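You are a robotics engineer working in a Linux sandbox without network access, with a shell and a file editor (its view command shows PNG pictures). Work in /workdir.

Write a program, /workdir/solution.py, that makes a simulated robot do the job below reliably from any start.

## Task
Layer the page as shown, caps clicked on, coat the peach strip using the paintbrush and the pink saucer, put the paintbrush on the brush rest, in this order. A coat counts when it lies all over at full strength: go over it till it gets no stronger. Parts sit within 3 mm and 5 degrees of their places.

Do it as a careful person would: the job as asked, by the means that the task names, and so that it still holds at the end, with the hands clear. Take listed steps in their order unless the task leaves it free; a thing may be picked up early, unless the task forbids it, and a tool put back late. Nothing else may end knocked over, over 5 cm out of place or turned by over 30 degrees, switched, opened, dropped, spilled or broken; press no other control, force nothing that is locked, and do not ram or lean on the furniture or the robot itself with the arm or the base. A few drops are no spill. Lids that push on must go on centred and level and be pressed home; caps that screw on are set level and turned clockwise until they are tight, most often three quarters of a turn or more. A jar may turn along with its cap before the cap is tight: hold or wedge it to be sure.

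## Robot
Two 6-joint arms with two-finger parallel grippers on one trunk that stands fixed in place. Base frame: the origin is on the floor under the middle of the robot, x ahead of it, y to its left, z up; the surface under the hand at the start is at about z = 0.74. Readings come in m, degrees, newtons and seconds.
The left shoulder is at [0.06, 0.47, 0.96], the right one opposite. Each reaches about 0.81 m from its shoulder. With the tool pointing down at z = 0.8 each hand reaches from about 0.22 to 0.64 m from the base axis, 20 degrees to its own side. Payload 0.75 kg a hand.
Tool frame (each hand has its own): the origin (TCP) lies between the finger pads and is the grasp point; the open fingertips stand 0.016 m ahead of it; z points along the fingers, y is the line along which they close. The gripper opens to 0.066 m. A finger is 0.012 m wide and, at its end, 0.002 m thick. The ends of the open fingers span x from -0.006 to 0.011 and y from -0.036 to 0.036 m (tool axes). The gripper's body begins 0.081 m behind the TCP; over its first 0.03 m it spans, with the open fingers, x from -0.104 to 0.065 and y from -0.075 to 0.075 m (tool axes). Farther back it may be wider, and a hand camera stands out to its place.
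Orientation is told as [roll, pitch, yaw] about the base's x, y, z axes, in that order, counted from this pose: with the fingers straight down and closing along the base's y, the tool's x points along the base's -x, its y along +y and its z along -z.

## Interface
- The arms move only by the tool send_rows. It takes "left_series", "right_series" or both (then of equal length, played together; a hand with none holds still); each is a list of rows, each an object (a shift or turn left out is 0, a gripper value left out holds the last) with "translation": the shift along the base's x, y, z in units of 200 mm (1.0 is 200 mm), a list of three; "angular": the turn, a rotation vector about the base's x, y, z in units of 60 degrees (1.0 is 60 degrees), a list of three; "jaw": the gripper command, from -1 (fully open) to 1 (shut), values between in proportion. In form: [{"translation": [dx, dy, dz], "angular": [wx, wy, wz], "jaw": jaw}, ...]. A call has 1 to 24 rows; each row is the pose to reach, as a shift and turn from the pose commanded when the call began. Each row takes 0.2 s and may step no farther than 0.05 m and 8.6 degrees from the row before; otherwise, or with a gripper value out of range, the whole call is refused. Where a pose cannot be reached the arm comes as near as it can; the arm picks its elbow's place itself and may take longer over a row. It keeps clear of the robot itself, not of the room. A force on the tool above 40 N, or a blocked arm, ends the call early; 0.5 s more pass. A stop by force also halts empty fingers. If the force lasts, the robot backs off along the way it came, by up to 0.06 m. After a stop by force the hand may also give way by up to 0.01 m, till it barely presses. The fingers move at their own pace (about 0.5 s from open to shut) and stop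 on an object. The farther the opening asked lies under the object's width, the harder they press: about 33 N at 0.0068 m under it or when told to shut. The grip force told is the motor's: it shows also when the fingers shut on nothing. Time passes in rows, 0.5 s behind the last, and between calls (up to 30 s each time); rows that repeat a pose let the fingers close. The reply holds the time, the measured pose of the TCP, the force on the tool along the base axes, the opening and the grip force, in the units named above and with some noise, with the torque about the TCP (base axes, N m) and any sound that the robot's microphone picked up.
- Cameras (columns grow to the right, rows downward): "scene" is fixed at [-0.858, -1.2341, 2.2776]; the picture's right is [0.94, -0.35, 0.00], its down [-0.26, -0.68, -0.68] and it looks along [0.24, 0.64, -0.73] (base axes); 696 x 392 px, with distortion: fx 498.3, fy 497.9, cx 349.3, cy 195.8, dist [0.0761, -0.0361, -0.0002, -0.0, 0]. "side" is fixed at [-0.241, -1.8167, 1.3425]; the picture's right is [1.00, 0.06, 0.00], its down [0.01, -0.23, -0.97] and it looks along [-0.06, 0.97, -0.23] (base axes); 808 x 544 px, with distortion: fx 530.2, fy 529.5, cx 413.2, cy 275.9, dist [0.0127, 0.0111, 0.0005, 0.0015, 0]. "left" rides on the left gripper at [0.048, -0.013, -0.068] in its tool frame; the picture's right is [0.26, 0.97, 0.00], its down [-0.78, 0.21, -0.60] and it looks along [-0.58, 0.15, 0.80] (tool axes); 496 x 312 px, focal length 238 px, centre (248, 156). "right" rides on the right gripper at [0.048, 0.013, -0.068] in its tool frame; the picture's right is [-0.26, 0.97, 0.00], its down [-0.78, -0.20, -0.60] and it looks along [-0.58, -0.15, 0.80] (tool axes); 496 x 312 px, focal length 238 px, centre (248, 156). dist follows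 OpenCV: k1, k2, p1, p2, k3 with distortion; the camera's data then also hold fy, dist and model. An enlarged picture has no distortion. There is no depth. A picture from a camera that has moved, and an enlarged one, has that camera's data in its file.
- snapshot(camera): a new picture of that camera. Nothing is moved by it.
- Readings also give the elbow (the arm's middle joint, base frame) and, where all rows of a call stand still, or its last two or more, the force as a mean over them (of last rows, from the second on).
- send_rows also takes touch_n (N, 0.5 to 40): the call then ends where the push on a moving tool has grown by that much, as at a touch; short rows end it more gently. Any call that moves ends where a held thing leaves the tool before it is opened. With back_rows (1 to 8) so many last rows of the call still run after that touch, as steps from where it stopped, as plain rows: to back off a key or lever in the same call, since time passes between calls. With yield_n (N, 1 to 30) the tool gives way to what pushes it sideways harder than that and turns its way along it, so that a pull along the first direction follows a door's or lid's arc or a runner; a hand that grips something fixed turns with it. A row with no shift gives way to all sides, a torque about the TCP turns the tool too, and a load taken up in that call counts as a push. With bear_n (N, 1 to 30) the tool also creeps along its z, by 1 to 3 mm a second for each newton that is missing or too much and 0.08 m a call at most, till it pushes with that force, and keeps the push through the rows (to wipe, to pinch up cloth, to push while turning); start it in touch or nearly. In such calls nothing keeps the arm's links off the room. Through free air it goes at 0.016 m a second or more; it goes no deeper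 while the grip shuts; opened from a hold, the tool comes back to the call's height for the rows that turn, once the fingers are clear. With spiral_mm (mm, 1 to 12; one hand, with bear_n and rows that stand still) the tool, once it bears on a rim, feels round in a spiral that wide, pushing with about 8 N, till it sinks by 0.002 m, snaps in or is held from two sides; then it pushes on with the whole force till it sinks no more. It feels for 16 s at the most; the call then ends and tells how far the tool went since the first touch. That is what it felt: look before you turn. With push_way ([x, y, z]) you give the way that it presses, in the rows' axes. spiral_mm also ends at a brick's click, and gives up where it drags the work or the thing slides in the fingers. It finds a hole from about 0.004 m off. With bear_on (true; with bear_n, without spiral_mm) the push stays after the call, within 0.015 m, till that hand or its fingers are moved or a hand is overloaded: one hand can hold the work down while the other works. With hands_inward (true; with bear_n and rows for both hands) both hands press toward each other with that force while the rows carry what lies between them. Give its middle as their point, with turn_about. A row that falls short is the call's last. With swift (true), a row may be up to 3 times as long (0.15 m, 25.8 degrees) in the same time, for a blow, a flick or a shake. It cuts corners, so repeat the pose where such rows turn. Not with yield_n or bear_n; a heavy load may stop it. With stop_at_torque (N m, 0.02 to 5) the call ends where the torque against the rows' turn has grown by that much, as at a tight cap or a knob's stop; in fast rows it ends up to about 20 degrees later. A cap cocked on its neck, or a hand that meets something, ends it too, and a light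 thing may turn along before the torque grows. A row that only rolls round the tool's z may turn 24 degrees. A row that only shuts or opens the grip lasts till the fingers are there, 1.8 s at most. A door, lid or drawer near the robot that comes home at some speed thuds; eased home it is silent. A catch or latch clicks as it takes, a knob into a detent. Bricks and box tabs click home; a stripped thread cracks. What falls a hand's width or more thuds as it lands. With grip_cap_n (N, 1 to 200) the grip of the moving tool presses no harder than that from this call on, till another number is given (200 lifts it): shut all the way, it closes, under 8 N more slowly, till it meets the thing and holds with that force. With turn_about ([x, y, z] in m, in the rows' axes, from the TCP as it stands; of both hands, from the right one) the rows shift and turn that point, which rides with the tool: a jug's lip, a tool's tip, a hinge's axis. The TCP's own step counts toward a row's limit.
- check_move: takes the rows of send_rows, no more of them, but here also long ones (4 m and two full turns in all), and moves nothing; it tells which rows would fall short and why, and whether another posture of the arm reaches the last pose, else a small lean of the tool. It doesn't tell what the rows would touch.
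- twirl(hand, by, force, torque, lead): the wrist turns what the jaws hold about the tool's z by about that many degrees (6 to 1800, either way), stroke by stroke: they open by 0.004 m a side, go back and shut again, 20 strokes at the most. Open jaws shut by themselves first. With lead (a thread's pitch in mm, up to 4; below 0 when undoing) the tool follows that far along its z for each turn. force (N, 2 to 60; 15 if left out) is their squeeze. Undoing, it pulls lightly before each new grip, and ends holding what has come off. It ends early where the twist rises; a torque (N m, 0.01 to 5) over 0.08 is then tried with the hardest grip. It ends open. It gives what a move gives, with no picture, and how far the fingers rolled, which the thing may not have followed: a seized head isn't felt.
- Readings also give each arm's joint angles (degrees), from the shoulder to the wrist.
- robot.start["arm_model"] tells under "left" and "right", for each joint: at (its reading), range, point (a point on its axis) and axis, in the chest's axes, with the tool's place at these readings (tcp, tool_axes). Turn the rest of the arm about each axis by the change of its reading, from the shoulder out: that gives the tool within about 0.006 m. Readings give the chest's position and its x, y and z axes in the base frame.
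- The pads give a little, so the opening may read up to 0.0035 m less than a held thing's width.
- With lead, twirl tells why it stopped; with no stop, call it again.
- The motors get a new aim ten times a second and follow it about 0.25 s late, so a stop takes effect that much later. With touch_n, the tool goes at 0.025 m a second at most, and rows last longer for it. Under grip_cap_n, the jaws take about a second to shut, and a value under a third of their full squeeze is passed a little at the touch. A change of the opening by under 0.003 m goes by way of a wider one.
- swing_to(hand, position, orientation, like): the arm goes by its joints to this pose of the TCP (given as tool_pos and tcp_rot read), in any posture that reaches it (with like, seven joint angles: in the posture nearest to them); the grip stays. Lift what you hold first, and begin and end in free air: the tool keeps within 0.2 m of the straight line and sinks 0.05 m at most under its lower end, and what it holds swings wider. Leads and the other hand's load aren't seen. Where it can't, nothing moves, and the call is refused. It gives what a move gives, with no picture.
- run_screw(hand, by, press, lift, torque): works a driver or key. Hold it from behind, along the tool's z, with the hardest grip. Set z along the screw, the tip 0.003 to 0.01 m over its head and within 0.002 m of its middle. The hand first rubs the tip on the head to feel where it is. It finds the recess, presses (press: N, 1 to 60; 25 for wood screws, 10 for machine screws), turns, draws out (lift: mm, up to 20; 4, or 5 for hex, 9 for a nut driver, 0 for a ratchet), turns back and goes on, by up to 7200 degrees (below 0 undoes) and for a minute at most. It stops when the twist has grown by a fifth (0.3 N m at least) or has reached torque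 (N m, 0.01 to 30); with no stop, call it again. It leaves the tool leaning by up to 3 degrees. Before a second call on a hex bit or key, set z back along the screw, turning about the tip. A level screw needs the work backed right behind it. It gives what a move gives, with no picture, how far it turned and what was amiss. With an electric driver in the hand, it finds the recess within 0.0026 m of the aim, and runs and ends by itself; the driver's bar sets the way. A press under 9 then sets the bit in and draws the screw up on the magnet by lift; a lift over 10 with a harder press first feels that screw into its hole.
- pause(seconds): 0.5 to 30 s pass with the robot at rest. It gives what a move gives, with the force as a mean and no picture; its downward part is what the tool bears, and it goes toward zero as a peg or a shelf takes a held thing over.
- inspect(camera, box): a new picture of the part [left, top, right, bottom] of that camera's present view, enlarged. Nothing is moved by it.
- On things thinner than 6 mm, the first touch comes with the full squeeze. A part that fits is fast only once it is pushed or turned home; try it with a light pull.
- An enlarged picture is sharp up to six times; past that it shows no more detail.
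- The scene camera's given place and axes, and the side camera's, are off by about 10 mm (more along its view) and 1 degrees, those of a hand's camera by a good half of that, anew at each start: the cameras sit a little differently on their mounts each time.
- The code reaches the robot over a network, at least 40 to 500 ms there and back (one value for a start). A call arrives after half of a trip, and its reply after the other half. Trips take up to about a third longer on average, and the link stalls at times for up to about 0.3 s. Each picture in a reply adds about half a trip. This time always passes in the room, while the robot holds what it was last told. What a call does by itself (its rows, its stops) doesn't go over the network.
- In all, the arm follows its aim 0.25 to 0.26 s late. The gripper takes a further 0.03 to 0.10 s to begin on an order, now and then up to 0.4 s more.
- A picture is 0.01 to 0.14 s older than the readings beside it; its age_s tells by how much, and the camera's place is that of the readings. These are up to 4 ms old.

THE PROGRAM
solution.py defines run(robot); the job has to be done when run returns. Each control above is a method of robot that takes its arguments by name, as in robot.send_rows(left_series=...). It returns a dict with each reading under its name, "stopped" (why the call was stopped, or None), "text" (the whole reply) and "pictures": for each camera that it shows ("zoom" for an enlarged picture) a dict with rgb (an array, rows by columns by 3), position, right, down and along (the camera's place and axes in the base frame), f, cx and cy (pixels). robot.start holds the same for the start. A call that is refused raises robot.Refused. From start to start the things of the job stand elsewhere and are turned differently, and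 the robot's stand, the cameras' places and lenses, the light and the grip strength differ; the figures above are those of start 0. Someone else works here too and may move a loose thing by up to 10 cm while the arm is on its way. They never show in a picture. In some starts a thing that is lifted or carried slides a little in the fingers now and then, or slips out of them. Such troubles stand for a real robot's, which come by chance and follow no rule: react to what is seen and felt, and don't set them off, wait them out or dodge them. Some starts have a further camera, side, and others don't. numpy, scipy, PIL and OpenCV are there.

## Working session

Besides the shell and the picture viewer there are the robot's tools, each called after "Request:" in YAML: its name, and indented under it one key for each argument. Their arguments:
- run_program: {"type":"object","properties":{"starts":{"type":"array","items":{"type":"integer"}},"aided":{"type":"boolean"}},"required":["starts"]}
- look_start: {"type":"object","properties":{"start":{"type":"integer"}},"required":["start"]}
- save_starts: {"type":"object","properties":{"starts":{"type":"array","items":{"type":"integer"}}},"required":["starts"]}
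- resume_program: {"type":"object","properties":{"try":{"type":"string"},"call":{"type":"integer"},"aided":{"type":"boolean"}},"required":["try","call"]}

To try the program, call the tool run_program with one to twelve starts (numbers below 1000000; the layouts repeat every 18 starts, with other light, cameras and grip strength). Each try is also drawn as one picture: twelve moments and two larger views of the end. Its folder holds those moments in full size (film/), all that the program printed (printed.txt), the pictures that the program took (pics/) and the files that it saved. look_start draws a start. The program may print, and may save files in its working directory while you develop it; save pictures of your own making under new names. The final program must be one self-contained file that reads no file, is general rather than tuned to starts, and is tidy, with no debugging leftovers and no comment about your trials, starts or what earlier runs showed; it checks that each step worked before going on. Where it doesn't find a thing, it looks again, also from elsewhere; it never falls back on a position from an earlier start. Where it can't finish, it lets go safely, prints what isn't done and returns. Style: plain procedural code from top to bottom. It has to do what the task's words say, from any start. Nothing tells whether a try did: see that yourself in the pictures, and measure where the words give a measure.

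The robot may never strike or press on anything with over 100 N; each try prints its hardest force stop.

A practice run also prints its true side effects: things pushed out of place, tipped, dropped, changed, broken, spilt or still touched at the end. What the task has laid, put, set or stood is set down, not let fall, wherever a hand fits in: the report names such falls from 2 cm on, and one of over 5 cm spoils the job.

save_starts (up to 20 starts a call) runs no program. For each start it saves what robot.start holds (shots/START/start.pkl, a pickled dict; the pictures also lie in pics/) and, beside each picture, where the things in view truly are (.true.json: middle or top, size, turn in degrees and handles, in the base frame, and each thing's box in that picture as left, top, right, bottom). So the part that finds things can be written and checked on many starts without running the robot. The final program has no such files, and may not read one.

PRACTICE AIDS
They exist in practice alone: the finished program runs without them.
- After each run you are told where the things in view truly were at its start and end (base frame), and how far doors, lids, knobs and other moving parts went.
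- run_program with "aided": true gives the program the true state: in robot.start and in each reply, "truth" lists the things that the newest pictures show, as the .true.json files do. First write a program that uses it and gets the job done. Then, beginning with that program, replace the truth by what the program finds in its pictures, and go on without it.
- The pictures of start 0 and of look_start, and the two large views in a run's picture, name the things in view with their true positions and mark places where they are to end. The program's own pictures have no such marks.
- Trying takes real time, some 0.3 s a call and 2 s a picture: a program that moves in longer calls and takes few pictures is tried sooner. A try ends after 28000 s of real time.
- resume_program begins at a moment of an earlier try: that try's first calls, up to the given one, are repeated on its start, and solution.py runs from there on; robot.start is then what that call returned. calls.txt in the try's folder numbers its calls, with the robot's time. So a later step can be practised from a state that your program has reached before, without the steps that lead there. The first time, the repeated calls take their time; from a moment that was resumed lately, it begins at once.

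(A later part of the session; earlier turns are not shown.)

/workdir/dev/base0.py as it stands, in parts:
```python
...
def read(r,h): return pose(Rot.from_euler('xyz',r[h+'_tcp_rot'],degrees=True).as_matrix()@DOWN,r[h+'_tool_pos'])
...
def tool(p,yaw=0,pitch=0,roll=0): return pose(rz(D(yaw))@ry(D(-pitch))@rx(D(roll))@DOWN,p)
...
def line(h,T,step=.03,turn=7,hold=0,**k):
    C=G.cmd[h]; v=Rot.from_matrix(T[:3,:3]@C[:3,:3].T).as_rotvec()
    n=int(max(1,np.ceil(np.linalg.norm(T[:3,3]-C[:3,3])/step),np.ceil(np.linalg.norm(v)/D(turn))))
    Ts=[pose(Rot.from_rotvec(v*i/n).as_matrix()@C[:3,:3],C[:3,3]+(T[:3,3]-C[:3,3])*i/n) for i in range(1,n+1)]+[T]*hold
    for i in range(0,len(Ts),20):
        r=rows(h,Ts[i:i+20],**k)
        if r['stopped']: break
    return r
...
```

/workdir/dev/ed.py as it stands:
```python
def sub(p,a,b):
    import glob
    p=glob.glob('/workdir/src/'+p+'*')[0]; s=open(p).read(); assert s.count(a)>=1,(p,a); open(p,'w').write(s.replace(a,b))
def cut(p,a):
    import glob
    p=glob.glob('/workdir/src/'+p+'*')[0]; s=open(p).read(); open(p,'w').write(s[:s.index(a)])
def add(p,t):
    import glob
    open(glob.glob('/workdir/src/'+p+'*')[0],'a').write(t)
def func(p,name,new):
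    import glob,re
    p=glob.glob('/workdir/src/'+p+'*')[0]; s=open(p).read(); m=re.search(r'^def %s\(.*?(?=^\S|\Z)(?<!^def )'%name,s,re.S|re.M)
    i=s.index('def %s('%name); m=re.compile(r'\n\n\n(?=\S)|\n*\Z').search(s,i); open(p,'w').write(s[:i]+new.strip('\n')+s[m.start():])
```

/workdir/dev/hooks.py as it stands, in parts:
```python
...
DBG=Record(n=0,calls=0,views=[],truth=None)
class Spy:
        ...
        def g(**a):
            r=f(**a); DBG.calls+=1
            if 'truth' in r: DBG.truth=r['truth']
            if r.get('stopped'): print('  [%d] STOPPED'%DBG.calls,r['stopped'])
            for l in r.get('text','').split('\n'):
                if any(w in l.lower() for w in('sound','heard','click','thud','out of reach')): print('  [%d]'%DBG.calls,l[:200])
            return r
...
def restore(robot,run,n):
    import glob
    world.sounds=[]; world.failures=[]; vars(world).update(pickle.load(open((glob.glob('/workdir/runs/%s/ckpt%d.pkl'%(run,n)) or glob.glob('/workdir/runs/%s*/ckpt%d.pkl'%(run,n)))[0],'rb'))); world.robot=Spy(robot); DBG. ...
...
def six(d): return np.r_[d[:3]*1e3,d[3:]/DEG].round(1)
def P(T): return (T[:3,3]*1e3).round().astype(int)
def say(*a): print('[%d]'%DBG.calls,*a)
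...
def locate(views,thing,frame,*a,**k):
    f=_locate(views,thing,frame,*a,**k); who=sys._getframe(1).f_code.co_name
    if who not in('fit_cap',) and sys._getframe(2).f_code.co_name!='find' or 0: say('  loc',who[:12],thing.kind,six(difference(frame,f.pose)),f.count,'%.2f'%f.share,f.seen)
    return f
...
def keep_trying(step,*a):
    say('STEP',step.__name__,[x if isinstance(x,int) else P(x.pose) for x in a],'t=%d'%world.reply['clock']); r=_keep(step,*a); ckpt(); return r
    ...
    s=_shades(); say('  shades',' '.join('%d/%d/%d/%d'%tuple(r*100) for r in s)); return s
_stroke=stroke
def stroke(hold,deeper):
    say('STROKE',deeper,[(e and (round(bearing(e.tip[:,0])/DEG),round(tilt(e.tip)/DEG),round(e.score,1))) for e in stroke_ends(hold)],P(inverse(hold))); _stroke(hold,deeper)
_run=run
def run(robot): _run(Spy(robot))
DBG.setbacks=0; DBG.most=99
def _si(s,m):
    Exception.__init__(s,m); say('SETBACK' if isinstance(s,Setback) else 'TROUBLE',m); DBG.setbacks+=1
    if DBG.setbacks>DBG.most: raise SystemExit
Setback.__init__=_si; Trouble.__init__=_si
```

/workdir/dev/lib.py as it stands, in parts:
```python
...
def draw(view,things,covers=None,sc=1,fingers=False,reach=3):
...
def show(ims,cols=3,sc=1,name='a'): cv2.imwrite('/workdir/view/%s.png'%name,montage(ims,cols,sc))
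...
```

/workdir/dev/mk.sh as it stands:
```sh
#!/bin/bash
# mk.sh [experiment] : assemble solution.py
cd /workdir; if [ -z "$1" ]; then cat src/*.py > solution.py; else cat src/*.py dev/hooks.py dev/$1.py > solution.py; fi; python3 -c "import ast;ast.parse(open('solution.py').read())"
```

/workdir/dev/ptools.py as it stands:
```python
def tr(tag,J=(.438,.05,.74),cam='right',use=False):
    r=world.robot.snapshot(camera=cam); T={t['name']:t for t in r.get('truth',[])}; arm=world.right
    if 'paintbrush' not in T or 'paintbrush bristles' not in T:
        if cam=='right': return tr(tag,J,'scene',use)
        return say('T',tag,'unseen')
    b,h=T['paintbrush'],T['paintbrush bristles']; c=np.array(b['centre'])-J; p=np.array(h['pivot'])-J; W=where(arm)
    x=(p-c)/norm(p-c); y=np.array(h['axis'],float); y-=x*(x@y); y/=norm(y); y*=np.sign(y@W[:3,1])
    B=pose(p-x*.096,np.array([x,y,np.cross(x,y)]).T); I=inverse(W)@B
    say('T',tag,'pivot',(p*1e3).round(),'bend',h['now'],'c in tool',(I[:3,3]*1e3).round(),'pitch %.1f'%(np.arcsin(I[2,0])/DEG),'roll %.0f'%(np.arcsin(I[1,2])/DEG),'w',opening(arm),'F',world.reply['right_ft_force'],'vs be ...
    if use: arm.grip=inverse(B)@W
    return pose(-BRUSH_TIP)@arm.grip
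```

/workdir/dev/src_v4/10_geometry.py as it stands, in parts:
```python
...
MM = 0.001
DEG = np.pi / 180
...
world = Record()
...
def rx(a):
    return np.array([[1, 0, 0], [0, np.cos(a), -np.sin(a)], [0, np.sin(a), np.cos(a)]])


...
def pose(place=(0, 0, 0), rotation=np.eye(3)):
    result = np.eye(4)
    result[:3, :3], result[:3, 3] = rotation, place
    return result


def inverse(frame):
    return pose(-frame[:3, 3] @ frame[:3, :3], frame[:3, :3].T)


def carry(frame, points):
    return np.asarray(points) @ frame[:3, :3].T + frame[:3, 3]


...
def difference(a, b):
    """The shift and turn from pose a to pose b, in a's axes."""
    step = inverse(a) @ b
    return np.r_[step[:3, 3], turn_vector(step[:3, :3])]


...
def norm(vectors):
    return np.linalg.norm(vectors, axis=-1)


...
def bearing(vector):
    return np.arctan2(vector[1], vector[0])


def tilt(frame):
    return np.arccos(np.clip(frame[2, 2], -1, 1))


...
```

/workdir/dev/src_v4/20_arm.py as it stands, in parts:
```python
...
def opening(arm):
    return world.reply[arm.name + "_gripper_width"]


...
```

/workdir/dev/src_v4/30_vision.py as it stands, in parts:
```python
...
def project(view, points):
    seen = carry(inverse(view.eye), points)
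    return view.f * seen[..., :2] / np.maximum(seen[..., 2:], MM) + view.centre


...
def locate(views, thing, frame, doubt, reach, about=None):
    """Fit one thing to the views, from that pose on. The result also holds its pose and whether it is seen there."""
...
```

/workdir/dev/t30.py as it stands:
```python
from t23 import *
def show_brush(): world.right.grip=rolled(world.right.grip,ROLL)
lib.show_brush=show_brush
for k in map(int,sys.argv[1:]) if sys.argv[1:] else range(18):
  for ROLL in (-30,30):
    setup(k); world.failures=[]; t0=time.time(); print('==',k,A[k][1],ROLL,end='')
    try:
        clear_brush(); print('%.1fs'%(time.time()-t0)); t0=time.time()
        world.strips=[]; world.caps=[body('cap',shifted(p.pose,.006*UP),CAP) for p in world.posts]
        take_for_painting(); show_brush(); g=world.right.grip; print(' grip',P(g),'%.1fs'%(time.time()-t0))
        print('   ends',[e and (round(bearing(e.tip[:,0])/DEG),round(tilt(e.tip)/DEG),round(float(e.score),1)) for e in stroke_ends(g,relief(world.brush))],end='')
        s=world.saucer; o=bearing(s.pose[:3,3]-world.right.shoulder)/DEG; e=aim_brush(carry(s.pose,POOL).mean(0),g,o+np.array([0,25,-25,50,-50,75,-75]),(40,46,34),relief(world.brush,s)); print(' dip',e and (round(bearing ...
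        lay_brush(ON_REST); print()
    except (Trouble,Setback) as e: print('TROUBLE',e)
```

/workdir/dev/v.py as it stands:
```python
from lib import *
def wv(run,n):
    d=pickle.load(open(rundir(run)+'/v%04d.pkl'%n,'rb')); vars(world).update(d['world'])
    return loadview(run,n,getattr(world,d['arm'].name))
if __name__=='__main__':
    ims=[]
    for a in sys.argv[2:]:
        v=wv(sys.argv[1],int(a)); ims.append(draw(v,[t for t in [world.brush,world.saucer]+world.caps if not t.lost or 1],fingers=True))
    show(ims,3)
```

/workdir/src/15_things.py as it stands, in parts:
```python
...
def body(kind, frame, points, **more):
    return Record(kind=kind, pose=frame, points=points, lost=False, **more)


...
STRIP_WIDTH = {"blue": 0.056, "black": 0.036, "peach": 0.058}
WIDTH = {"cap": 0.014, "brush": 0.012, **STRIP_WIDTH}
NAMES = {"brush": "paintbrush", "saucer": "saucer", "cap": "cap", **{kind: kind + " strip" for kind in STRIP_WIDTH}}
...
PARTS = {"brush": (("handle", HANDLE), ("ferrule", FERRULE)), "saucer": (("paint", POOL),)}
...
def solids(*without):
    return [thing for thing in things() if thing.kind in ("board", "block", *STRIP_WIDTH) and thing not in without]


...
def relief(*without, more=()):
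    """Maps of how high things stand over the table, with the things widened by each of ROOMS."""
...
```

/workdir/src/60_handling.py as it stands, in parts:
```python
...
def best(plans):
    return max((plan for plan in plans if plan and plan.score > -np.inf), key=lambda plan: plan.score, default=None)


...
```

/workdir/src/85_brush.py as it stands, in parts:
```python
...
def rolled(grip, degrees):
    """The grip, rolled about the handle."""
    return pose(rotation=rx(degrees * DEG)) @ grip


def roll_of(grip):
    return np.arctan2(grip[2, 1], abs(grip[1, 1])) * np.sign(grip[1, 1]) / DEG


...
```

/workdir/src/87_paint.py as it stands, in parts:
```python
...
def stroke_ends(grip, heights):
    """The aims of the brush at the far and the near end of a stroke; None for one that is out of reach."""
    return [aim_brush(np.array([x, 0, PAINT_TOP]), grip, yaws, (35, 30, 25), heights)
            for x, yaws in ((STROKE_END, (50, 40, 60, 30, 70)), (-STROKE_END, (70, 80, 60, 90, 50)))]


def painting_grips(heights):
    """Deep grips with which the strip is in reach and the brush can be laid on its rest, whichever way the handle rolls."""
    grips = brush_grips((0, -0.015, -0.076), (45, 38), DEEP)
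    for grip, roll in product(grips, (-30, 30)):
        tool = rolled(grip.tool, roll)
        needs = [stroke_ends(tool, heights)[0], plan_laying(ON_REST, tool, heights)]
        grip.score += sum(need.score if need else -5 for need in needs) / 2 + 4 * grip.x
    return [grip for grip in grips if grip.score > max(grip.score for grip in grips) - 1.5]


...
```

```bash
cd /workdir/dev; python3 - <<'E'
from ed import *
sub('87','(45, 38), DEEP','(45, 38, 30), DEEP'); sub('87','+ 4 * grip.x','+ 20 * grip.x')
sub('15','"brush": 0.012','"brush": 0.0105')
s=open('hooks.py').read()
i=s.index('_stroke=stroke'); j=s.index('_run=run')
s=s[:i]+'''_stroke=stroke
def stroke(deeper):
    say('STROKE',deeper,[(e and (round(bearing(e.tip[:,0])/DEG),round(tilt(e.tip)/DEG),round(float(e.score),1))) for e in stroke_ends(world.right.grip,relief(world.brush))]); _stroke(deeper)
_show_brush=show_brush
def show_brush():
    r=_show_brush(); g=world.right.grip; say('SHOWN loaded',r,'grip',P(g),'pitch %.1f'%(np.arcsin(g[0,2])/DEG),'roll %.0f'%roll_of(g),'w',opening(world.right))
    if getattr(DBG,'tr',0): DBG.tr('shown')
    return r
'''+s[j:]
s=s.replace("if who not in('fit_cap',) and","if who not in('fit_cap',) and not(who=='see_held' and not f.seen) and")
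open('hooks.py','w').write(s)
E
python3 t30.py | grep -v "^==" | cut -c1-150 | paste - - | sed 's/  */ /g' | cut -c1-260; cat ptools.py > x26.py; cat >> x26.py <<'E'
DBG.deep=1; DBG.most=1; DBG.tr=tr
def run(robot):
    restore(robot,'044',454)
    keep_trying(coat_strip); keep_trying(rest_brush); keep_trying(withdraw)
E
./mk.sh x26
```

```text
 R brush [40, -525] 15/15 3.4 -> [-8, -150, 28] 0/15 tilt 9; R brush [-8, -150] 0/38 6.4 grip [0, 4, 4] 1.5s	 ends [(50, 35, 2.0), (70, 35, 2.0)] dip (12, 40, 2.0) -> [-24, -235, 31] 0/38 tilt 11;
 R brush [40, -525] 15/15 3.4 -> [-8, -150, 28] 0/15 tilt 8; R brush [-8, -150] 0/38 6.4 grip [0, -4, 5] 1.8s	 ends [(50, 35, 2.0), (70, 35, 2.0)] dip (12, 40, 2.0) -> [-24, -235, 31] 0/38 tilt 11;
 R brush [-23, -235] 0/45 6.0 grip [0, 3, 5] 0.7s	 ends [(50, 35, 2.0), (70, 35, 2.0)] dip (9, 40, 2.0) -> [-24, -235, 31] 0/45 tilt 9;
 R brush [-23, -235] 0/45 6.0 grip [0, -3, 5] 0.6s	 ends [(50, 35, 2.0), (70, 35, 2.0)] dip (9, 40, 2.0) -> [-24, -235, 32] 0/45 tilt 18;
 R brush [20, -315] 45/15 4.1 -> [-8, -150, 27] 0/15 tilt 0; R brush [-8, -150] 0/30 6.3 grip [1, 3, 5] 1.6s	 ends [(70, 35, 1.8), (70, 35, 2.0)] dip (9, 40, 2.0) -> [-24, -235, 31] 0/30 tilt 0;
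 R brush [20, -315] 45/15 4.1 -> [-8, -150, 27] 0/15 tilt 0; R brush [-8, -150] 0/30 6.3 grip [1, -3, 5] 1.7s	 ends [(30, 30, 1.7), (70, 35, 2.0)] dip (9, 40, 2.0) -> [-24, -235, 31] 0/30 tilt 0;
 R brush [20, -480] -15/45 3.4 -> [-8, -150, 28] 0/45 tilt 18; R brush [-8, -150] -180/-15 2.0 -> [0, -495, 9] 165/-15 tilt 18; R brush [0, -495] -	 R brush [20, -480] -15/45 3.4 -> [-8, -150, 28] 0/45 tilt 9; R brush [-8, -150] 0/45 5.9 grip [0, -3, 4] 1.4s
 ends [(30, 30, 1.7), (70, 35, 1.9)] dip (16, 40, 2.0) -> [-24, -235, 31] 0/45 tilt 23;	 R brush [-23, -235] 0/38 6.3 grip [0, 3, 5] 0.7s
 ends [(50, 35, 2.0), (70, 35, 2.0)] dip (8, 40, 2.0) -> [-24, -235, 31] 0/38 tilt 0;	 R brush [-23, -235] 0/38 6.3 grip [0, -3, 5] 0.6s
 ends [(30, 35, 1.9), (70, 35, 2.0)] dip (8, 40, 2.0) -> [-24, -235, 31] 0/38 tilt 0;	 R brush [-20, -330] -15/45 3.7 -> [-8, -150, 28] 0/45 tilt 0; R brush [-8, -150] 0/45 6.0 grip [0, 3, 5] 1.4s
 ends [(60, 25, 1.5), (70, 35, 2.0)] dip (17, 40, 2.0) -> [-24, -235, 31] 0/45 tilt 9;	 R brush [-20, -330] -15/45 3.7 -> [-8, -150, 27] 0/45 tilt 10; R brush [-8, -150] 0/45 6.0 grip [0, -3, 4] 1.4s
 ends [(30, 30, 1.7), (70, 35, 1.9)] dip (17, 40, 2.0) -> [-24, -235, 31] 0/45 tilt 24;	 R brush [40, -540] 0/15 4.1 -> [-8, -150, 27] 0/15 tilt 0; R brush [-8, -150] 0/45 5.9 grip [0, 3, 5] 1.5s
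 ends [(50, 35, 2.0), (70, 35, 2.0)] dip (18, 40, 2.0) -> [-24, -235, 31] 0/45 tilt 8;	 R brush [40, -540] 0/15 4.1 -> [-8, -150, 27] 0/15 tilt 0; R brush [-8, -150] 0/45 5.9 grip [0, -3, 5] 1.6s
 ends [(50, 35, 2.0), (70, 35, 2.0)] dip (18, 40, 2.0) -> [-24, -235, 34] 0/45 tilt 17;	 R brush [40, -525] 15/15 4.0 -> [-8, -150, 28] 0/15 tilt 10; R brush [-8, -150] 0/30 6.7 grip [1, 4, 5] 1.6s
 ends [(50, 35, 2.0), (70, 35, 2.0)] dip (24, 40, 2.0) -> [-24, -235, 31] 0/30 tilt 0;	 R brush [40, -525] 15/15 4.0 -> [-8, -150, 28] 0/15 tilt 0; R brush [-8, -150] 0/30 6.7 grip [1, -3, 5] 1.6s
 ends [(40, 35, 1.9), (70, 35, 2.0)] dip (24, 40, 2.0) -> [-24, -235, 31] 0/30 tilt 0;	 R brush [0, -315] 30/15 3.8 -> [-8, -150, 27] 0/15 tilt 0; R brush [-8, -150] 0/38 6.5 grip [0, 3, 5] 1.5s
 ends [(60, 35, 1.9), (70, 35, 2.0)] dip (19, 40, 2.0) -> [-24, -235, 31] 0/38 tilt 0;	 R brush [0, -315] 30/15 3.8 -> [-8, -150, 28] 0/15 tilt 0; R brush [-8, -150] 0/38 6.5 grip [0, -3, 5] 1.6s
 ends [(40, 35, 1.9), (70, 35, 2.0)] dip (19, 40, 2.0) -> [-24, -235, 31] 0/38 tilt 17;	 R brush [40, -495] -15/45 3.7 -> [-8, -150, 27] 0/45 tilt 8; R brush [-8, -150] 0/38 6.4 grip [0, 4, 5] 1.4s
 ends [(70, 30, 1.7), (70, 35, 2.0)] dip (24, 40, 2.0) -> [-24, -235, 31] 0/38 tilt 11;	 R brush [40, -495] -15/45 3.7 -> [-8, -150, 28] 0/45 tilt 9; R brush [-8, -150] 0/38 6.4 grip [0, -4, 4] 1.4s
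 ends [(30, 35, 1.8), (70, 35, 2.0)] dip (24, 40, 2.0) -> [-24, -235, 31] 0/38 tilt 23;	 R brush [-23, -235] 0/45 6.0 grip [0, 3, 5] 0.5s
 ends [(60, 25, 1.5), (70, 35, 2.0)] dip (9, 40, 2.0) -> [-24, -235, 31] 0/45 tilt 9;	 R brush [-23, -235] 0/45 6.0 grip [0, -3, 5] 0.5s
 ends [(40, 25, 1.5), (70, 35, 1.8)] dip (9, 40, 2.0) -> [-24, -235, 31] 0/45 tilt 18;	 R brush [-23, -235] 0/45 6.3 grip [0, 3, 5] 0.6s
 ends [(60, 35, 1.9), (70, 35, 2.0)] dip (20, 40, 2.0) -> [-24, -235, 31] 0/45 tilt 9;	 R brush [-23, -235] 0/45 6.3 grip [0, -3, 5] 0.5s
 ends [(30, 35, 1.9), (70, 35, 2.0)] dip (20, 40, 2.0) -> [-24, -235, 31] 0/45 tilt 18;	 R brush [0, -330] 30/15 4.2 -> [-8, -150, 28] 0/15 tilt 11; R brush [-8, -150] 0/30 6.5 grip [1, 4, 5] 1.4s
 ends [(60, 35, 1.9), (70, 35, 2.0)] dip (11, 40, 2.0) -> [-24, -235, 31] 0/30 tilt 0;	 R brush [0, -330] 30/15 4.2 -> [-8, -150, 27] 0/15 tilt 0; R brush [-8, -150] 0/30 6.5 grip [1, -3, 5] 1.3s
 ends [(30, 30, 1.7), (70, 35, 2.0)] dip (11, 40, 2.0) -> [-24, -235, 31] 0/30 tilt 0;	 R brush [0, -495] -15/45 2.6 -> [-8, -150, 28] 0/45 tilt 7; R brush [-8, -150] 0/45 3.0 grip [-76, 3, 4] 0.8s
 ends [(60, 25, 1.5), (70, 35, 2.0)] dip (28, 40, 2.0) -> [-24, -235, 31] 0/45 tilt 11;	 R brush [0, -495] -15/45 2.6 -> [-8, -150, 27] 0/45 tilt 10; R brush [-8, -150] 0/45 3.0 grip [-76, -3, 4] 0.8s
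 ends [(40, 25, 1.5), (70, 30, 1.7)] dip (28, 40, 2.0) -> [-24, -235, 31] 0/45 tilt 24;	 R brush [-24, -235] 0/45 6.0 grip [0, 3, 5] 0.5s
 ends [(70, 25, 1.4), (70, 35, 2.0)] dip (27, 40, 2.0) -> [-24, -235, 31] 0/45 tilt 9;	 R brush [-24, -235] 0/45 6.0 grip [0, -3, 5] 0.4s
 ends [(40, 25, 1.5), (70, 30, 1.8)] dip (27, 40, 2.0) -> [-24, -235, 31] 0/45 tilt 18;	 R brush [40, -525] 15/15 4.0 -> [-8, -150, 28] 0/15 tilt 0; R brush [-8, -150] 0/30 6.7 grip [1, 3, 5] 1.3s
 ends [(50, 35, 2.0), (70, 35, 2.0)] dip (5, 40, 2.0) -> [-24, -235, 31] 0/30 tilt 0;	 R brush [40, -525] 15/15 4.0 -> [-8, -150, 28] 0/15 tilt 0; R brush [-8, -150] 0/30 6.7 grip [1, -3, 5] 1.3s
 ends [(50, 35, 2.0), (70, 35, 2.0)] dip (5, 40, 2.0) -> [-24, -235, 31] 0/30 tilt 0;	 R brush [40, -540] 0/15 3.7 -> [-8, -150, 28] 0/15 tilt 9; R brush [-8, -150] 0/45 6.3 grip [0, 3, 4] 1.2s
 ends [(60, 35, 1.9), (70, 35, 2.0)] dip (10, 40, 2.0) -> [-24, -235, 33] 0/45 tilt 11;	 R brush [40, -540] 0/15 3.7 -> [-8, -150, 28] 0/15 tilt 0; R brush [-8, -150] 0/45 6.3 grip [0, -3, 5] 1.2s
 ends [(30, 35, 1.8), (70, 35, 2.0)] dip (10, 40, 2.0) -> [-24, -235, 31] 0/45 tilt 18;	 R brush [40, -525] 15/15 3.8 -> [-8, -150, 27] 0/15 tilt 0; R brush [-8, -150] 0/30 6.6 grip [1, 3, 5] 1.3s
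 ends [(50, 35, 2.0), (70, 35, 2.0)] dip (8, 40, 2.0) -> [-24, -235, 31] 0/30 tilt 0;	 R brush [40, -525] 15/15 3.8 -> [-8, -150, 28] 0/15 tilt 0; R brush [-8, -150] 0/30 6.6 grip [1, -3, 5] 1.4s
 ends [(50, 35, 2.0), (70, 35, 2.0)] dip (8, 40, 2.0) -> [-24, -235, 31] 0/30 tilt 0;	
```

Request:
resume_program:
  try: "044_start0"
  call: 454
  aided: true

```text
start 0: the program ran to its end; ended at 863 s after 50 calls; force stops 0; side effects: page brush is still touched; picture: runs/050_start0/film.png
truly, at the start (base frame, m): blue strip middle [0.44, 0.275, 0.763], turned -90.0 degrees; blue strip middle [0.44, -0.1, 0.763], turned -90.0 degrees; black strip middle [0.44, 0.355, 0.763], turned -90.0 degrees; black strip middle [0.44, 0.425, 0.763], turned -90.0 degrees; peach strip middle [0.44, 0.188, 0.763], turned -90.0 degrees; post cap middle [0.461, -0.264, 0.755], turned 53.0 degrees; post cap middle [0.576, -0.062, 0.755], turned -141.0 degrees; post cap middle [0.283, 0.088, 0.747], turned 86.0 degrees; post cap middle [0.49, -0.226, 0.755], turned -106.0 degrees; post cap middle [0.407, -0.405, 0.746], turned 103.0 degrees; paintbrush middle [0.514, -0.193, 0.769], turned 171.0 degrees; pink saucer middle [0.496, -0.38, 0.753], turned 12.0 degrees; brush rest top [0.415, -0.185, 0.765], turned 90.0 degrees; paintbrush bristles middle [0.41, -0.177, 0.773], turned to 0.1 degrees (shut -45.0, open 45.0); journal with brass posts middle [0.44, 0.05, 0.765], turned -90.0 degrees; brown work board middle [0.44, 0.05, 0.755], turned -90.0 degrees
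truly, at the end (base frame, m): blue strip middle [0.438, 0.09, 0.763], turned -90.0 degrees; blue strip middle [0.438, 0.01, 0.763], turned -90.0 degrees; black strip middle [0.438, 0.09, 0.767], turned -90.0 degrees; black strip middle [0.438, 0.009, 0.767], turned -90.0 degrees; peach strip middle [0.438, 0.051, 0.771], turned -90.0 degrees; post cap middle [0.353, 0.01, 0.776], turned 99.0 degrees; post cap middle [0.525, 0.09, 0.776], turned -168.0 degrees; post cap middle [0.525, 0.01, 0.776], turned -26.0 degrees; post cap middle [0.353, 0.05, 0.78], turned 127.0 degrees; post cap middle [0.353, 0.09, 0.776], turned -73.0 degrees; post cap middle [0.525, 0.05, 0.78], turned -168.0 degrees; paintbrush middle [0.379, -0.111, 0.854], turned 31.0 degrees; pink saucer middle [0.495, -0.381, 0.753], turned 12.0 degrees; brush rest top [0.414, -0.185, 0.765], turned 90.0 degrees; paintbrush bristles middle [0.461, -0.062, 0.81], turned to 0.1 degrees (shut -45.0, open 45.0); journal with brass posts middle [0.439, 0.05, 0.765], turned -90.0 degrees
truly, parts that move: paintbrush bristles turns from -45 (shut) to 45 (open) degrees: 0.1 at the start, 0.1 to 0.1 on the way, 0.1 at the end
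[454] STEP coat_strip [] t=748
[454] TAKE right brush [  55 -512    9] tilt 3 yaw 30 pitch 17 w 0.03 score 3.50
  [457] sight right False [0. 0. 0. 0. 0. 0.] left [0. 0. 0. 0. 0. 0.]
[457]   loc see_before_g brush [-3.6  0.3 -0.  -0.3  0.2 -0.1] 83 0.88 True
[458]   settle 1.2 mm 0
[459]   settle 0.8 mm 0
[460]   held 0.0115 [ 3.3  0.4 -1.3  0.3  0.2  0. ]
  [463] sight left True [ 0.7  1.4 -0.4  0.2 -0.1 -0.1] left [ 0.6  1.3 -0.4  0.2 -0.1 -0.1]
[464]   loc see_held brush [ 1.6  0.1 -0.1  0.1  2.   0.1] 83 0.50 True
[464]   loc see_held brush [ 5.4 -0.5 -1.   0.2  1.3  0.5] 101 0.59 True
[464]   loc see_held brush [ 5.4 -0.8 -1.3  1.9  1.1  0.5] 99 0.59 True
[464] SHOWN loaded False grip [10  1 13] pitch 16.3 roll -0 w 0.0115
[465] T shown pivot [  18. -115.   62.] bend 0.1 c in tool [10. -0. 10.] pitch 17.6 roll -1 w 0.0115 F [1.5, 0.6, 0.2] vs belief [ 2.8  0.1  0.5  1.2  1.3 -0.3]
[467]   settle 1.2 mm 1
  [468] let go [   2.7 -149.    41.2] F [-0.7, -0.9, 0.7] None w 0.0115 33.6
  [473] sight right True [-1.8  2.5 -0.4  0.4  0.1  0. ] left [-1.8  2.4 -0.4  0.4  0.2  0. ]
[473]   loc see_brush brush [-0.1  1.7 -0.9 -1.6 -0.3 -0.4] 109 0.96 True
[473] TAKE right brush [  -7 -148   26] tilt 0 yaw 0 pitch 38 w 0.03 score 6.45
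  [475] sight right False [0. 0. 0. 0. 0. 0.] left [0. 0. 0. 0. 0. 0.]
[475]   loc see_before_g brush [ 0.3 -0.5  0.3  0.  -0.2  0. ] 70 0.81 True
[476]   settle 1.0 mm 0
[478]   settle 0.8 mm 1
[479]   held 0.0088 [ 0.  -0.5  1.6 -0.1 -0.2 -0. ]
[483] SETBACK the paintbrush sits badly in the fingers
[484]   settle 1.9 mm 0
  [485] let go [  -8.2 -149.    33.4] F [-0.9, -1.6, 0.0] None w 0.009 32.7
  [490] sight right True [-2.5  2.2 -0.1  0.3  0.3 -0. ] left [-2.5  2.2 -0.1  0.3  0.3  0. ]
  [492] sight right True [-2.4  0.4 -0.3  0.2  0.3 -0. ] left [-2.4  0.3 -0.3  0.1  0.3 -0. ]
  [495] sight right True [ 0.7  1.7 -0.   0.1 -0.1 -0.1] left [ 0.7  1.7 -0.   0.2 -0.1 -0.1]
[495] FIND brush True [ -10 -144   26] 0 0
[495] TAKE right brush [ -10 -144   26] tilt 0 yaw 0 pitch 37 w 0.03 score 6.45
  [497] sight right True [ 1.9 -1.6  1.6 -0.1  0.1 -0.3] left [ 1.9 -1.7  1.9 -0.2  0.1 -0.3]
[497]   loc see_before_g brush [ 0.2 -0.9  0.2  0.  -0.2  0.2] 75 0.85 True
[498]   settle 0.6 mm 0
[499]   settle 0.9 mm 0
[500]   held 0.009 [-0.4 -0.9 -0.9 -0.2 -0.2 -0.2]
[504] SETBACK the paintbrush sits badly in the fingers
```

```bash
cd /workdir/dev; cat > t31.py <<'E'
from v import *
ims=[]
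for run,n in [a.split(':') for a in sys.argv[1:]]:
    v=wv(run,int(n)); arm=world.right; b=world.brush; tool=b.pose@arm.grip
    un=rolled(arm.grip,-roll_of(arm.grip)); doubt=np.array([3*MM,1.5*MM,3*MM,DEG,4*DEG,DEG]); print(run,n)
    for roll in (0,-30,30):
        fits=[]
        for more,reach in ((.5,9),(1,20),(2,30)):
            f=locate([v],b,tool@inverse(rolled(un,roll)),doubt*more,reach,tool); f.score=f.count-1.5*norm(difference(tool,f.moved@tool)/doubt)**2; fits.append(f)
            print('  ',roll,reach,six(difference(tool,f.moved@tool)),f.count,'%.2f'%f.share,'%.0f'%f.score)
        f=best(fits); ims.append(draw(v,[body(k,f.pose,p) for k,p in PARTS['brush']],covers=solids(b)))
show(ims,3)
E
python3 t31.py 050:483 050:504 050:464 047:480
```

```text
050 483
   0 9 [ 0.11 -0.61 -4.99 -0.11  4.61 -0.17] 44 0.29 38
   0 20 [ 0.24 -0.7  -5.34 -0.1   4.88 -0.15] 43 0.28 36
   0 30 [-0.78  1.43 -4.57 -1.11  0.09  0.25] 64 0.41 57
   -30 9 [-3.34 -0.47 -0.78 -0.03  0.29  0.03] 65 0.41 63
   -30 20 [ 0.51  0.18 -4.81 -0.4   0.91 -0.04] 57 0.38 53
   -30 30 [-0.21  2.81 -5.74 -2.41 -2.56 -1.83] 67 0.44 42
   30 9 [-1.21 -0.24 -2.67 -0.11  0.34 -0.03] 62 0.38 60
   30 20 [-0.93 -0.75 -6.11 -0.39  7.5  -0.07] 42 0.27 30
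   30 30 [-1.66  0.02 -6.73 -0.48  7.97  0.37] 39 0.25 24
050 504
   0 9 [ 0.15 -0.58 -4.68 -0.1   4.67 -0.17] 42 0.27 36
   0 20 [ 0.03 -0.48 -5.01 -0.05  4.88 -0.18] 42 0.27 35
   0 30 [ 0.15 -0.7  -4.9   0.12  5.1   0.05] 41 0.27 34
   -30 9 [-3.18 -0.41 -0.54 -0.03  0.37  0.01] 65 0.41 63
   -30 20 [ 0.83 -0.   -4.54 -0.55  0.92 -0.32] 52 0.34 48
   -30 30 [-0.39  3.25 -5.57 -2.44 -2.5  -1.89] 67 0.44 40
   30 9 [-1.29 -0.18 -2.31 -0.09  0.42 -0.03] 62 0.38 61
   30 20 [-1.55 -1.02 -6.05 -0.31  8.12 -0.18] 38 0.24 24
   30 30 [-1.7  -0.91 -6.19 -0.51  8.15 -0.04] 38 0.24 24
050 464
   0 9 [-1.75  0.09  1.16 -0.16  1.97 -0.06] 83 0.50 82
   0 20 [-5.15 -0.46  2.79 -0.37  1.34 -0.42] 101 0.59 95
   0 30 [-5.   -1.04  3.01 -1.94  1.11  0.02] 99 0.59 87
   -30 9 [ 0.32  0.31  0.87 -0.01  0.23 -0.1 ] 46 0.29 46
   -30 20 [-5.05 -0.3   2.65 -0.1   1.48 -0.2 ] 64 0.39 58
   -30 30 [-5.59  1.15  2.16  1.61  0.17 -2.34] 56 0.34 37
   30 9 [ 0.31  0.25  1.34 -0.01 -2.    0.04] 37 0.22 36
   30 20 [-5.73 -0.28  2.38 -0.92  3.73 -0.28] 65 0.37 56
   30 30 [-5.41 -0.89  2.85 -2.23  2.14 -0.06] 73 0.42 58
047 480
   0 9 [-1.14 -0.32 -0.21  0.09 -0.27 -0.07] 47 0.29 47
   0 20 [ 1.7  -0.2  -3.76  0.17  0.01 -0.17] 45 0.29 42
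   0 30 [ 3.71  3.51 -2.65 -2.72 -7.23 -0.63] 77 0.50 49
   -30 9 [ 1.23  0.43  2.15  0.1  -5.06  0.17] 74 0.46 70
   -30 20 [ 5.85  0.97 -3.39 -0.53 -4.51 -0.05] 52 0.34 41
   -30 30 [ 8.15  2.94 -4.82 -0.96 -7.29 -0.38] 69 0.47 42
   30 9 [-2.3  -0.4  -0.27 -0.01  1.33  0.04] 34 0.20 33
   30 20 [-1.12 -0.03 -2.83 -0.27  1.78  0.24] 41 0.25 39
   30 30 [ 2.88  2.62 -1.04 -1.79 -6.68 -0.42] 72 0.44 57
```

View /workdir/view/a.png

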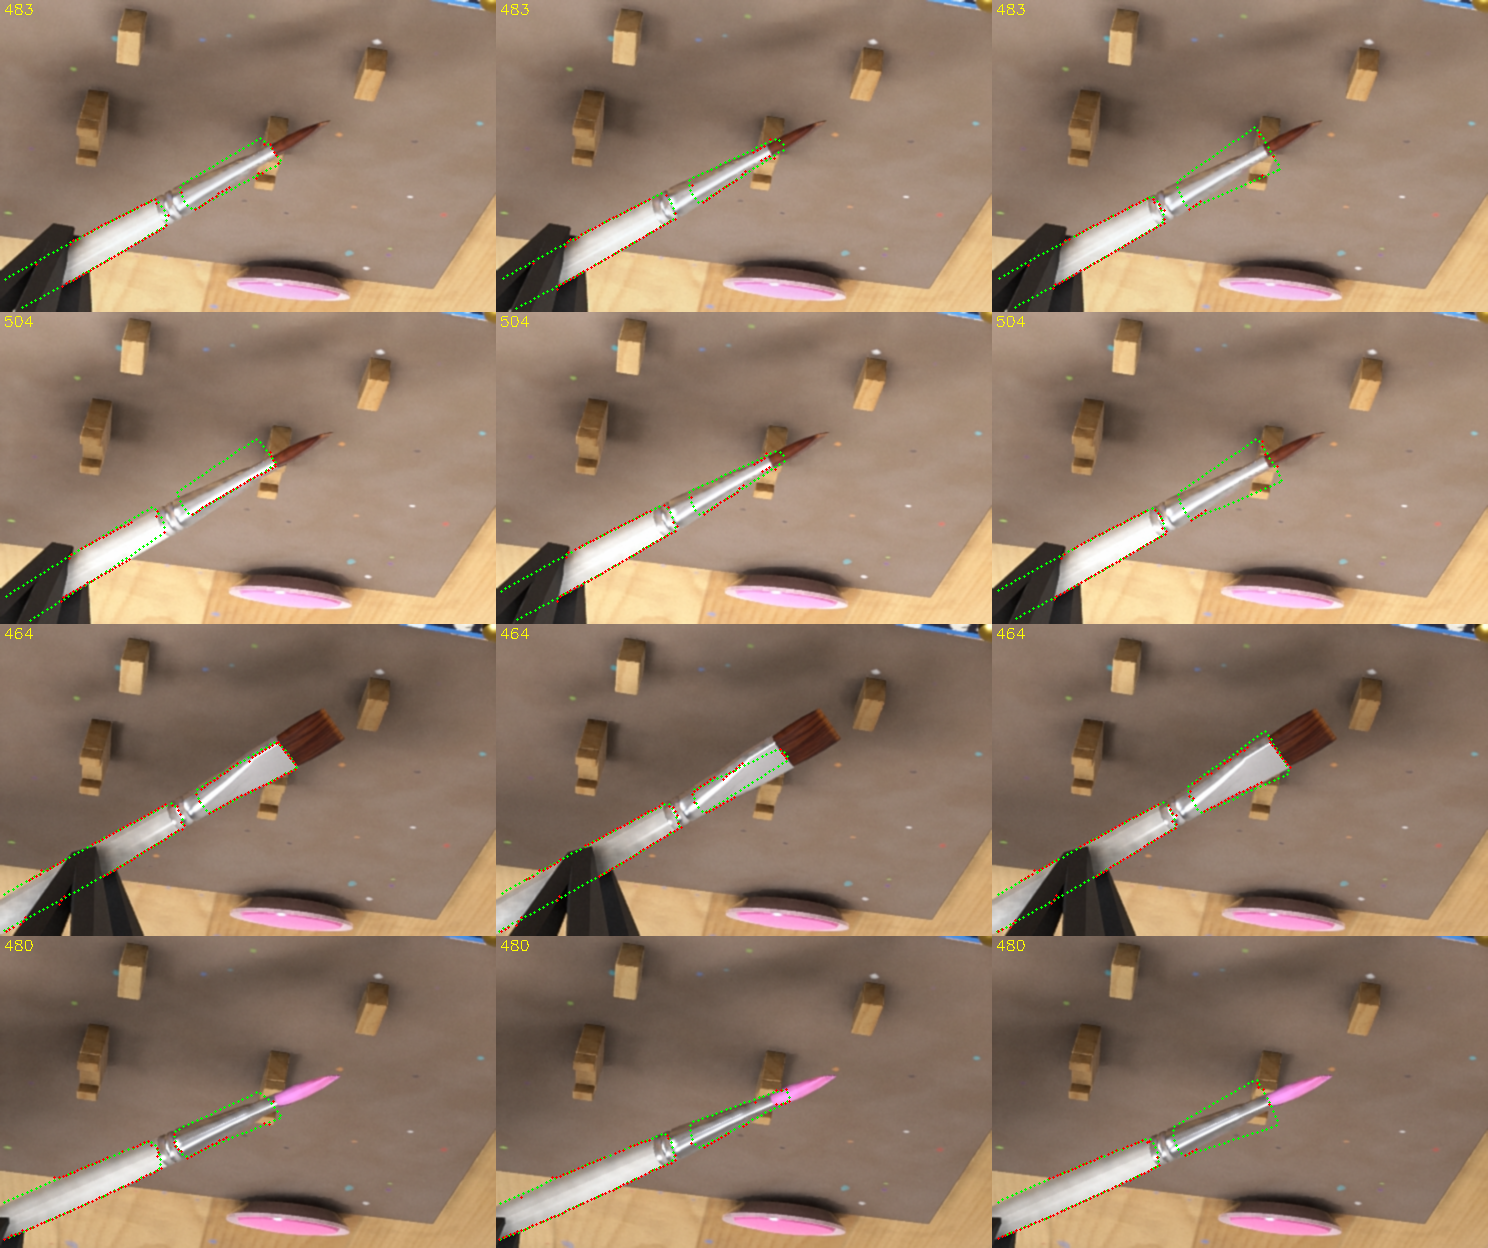

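```bash
cd /workdir/dev; cat > t32.py <<'E'
from v import *
ims=[]
def ortho(v,F,plane='xy'):
    xs,ys=np.arange(-.11,.135,.00015),np.arange(.016,-.016,-.00015)
    X,Y=np.meshgrid(xs,ys); g=np.dstack([X,Y,0*X] if plane=='xy' else [X,0*X,Y]); px=project(v,carry(F,g)).astype(np.float32)
    im=cv2.remap(v.rgb,px[...,0],px[...,1],cv2.INTER_CUBIC)[...,::-1].clip(0,255).astype(np.uint8).copy()
    for x in range(-100,131,10):
        u=int((x/1e3+.11)/.00015); cv2.line(im,(u,0),(u,25),(0,255,0),1); cv2.putText(im,str(x),(u+2,22),0,.4,(0,255,0),1)
    for y in (-10,-5,5,10):
        w=int((.016-y/1e3)/.00015); im[w,::12]=(0,255,255)
    return im
if __name__=='__main__':
  for run,n,pl in (('050',475,'xy'),('050',457,'xy'),('050',497,'xy'),('048',493,'xy'),('048',517,'xy'),('049',538,'xy'),('050',483,'xz')):
    v=wv(run,n); F=world.brush.pose
    if pl=='xz': F=F@pose(rotation=rx(30*DEG))
    ims.append(ortho(v,F,pl))
  cv2.imwrite('/workdir/view/a.png',np.vstack(ims))
E
python3 t32.py
```

```text
(no output)
```

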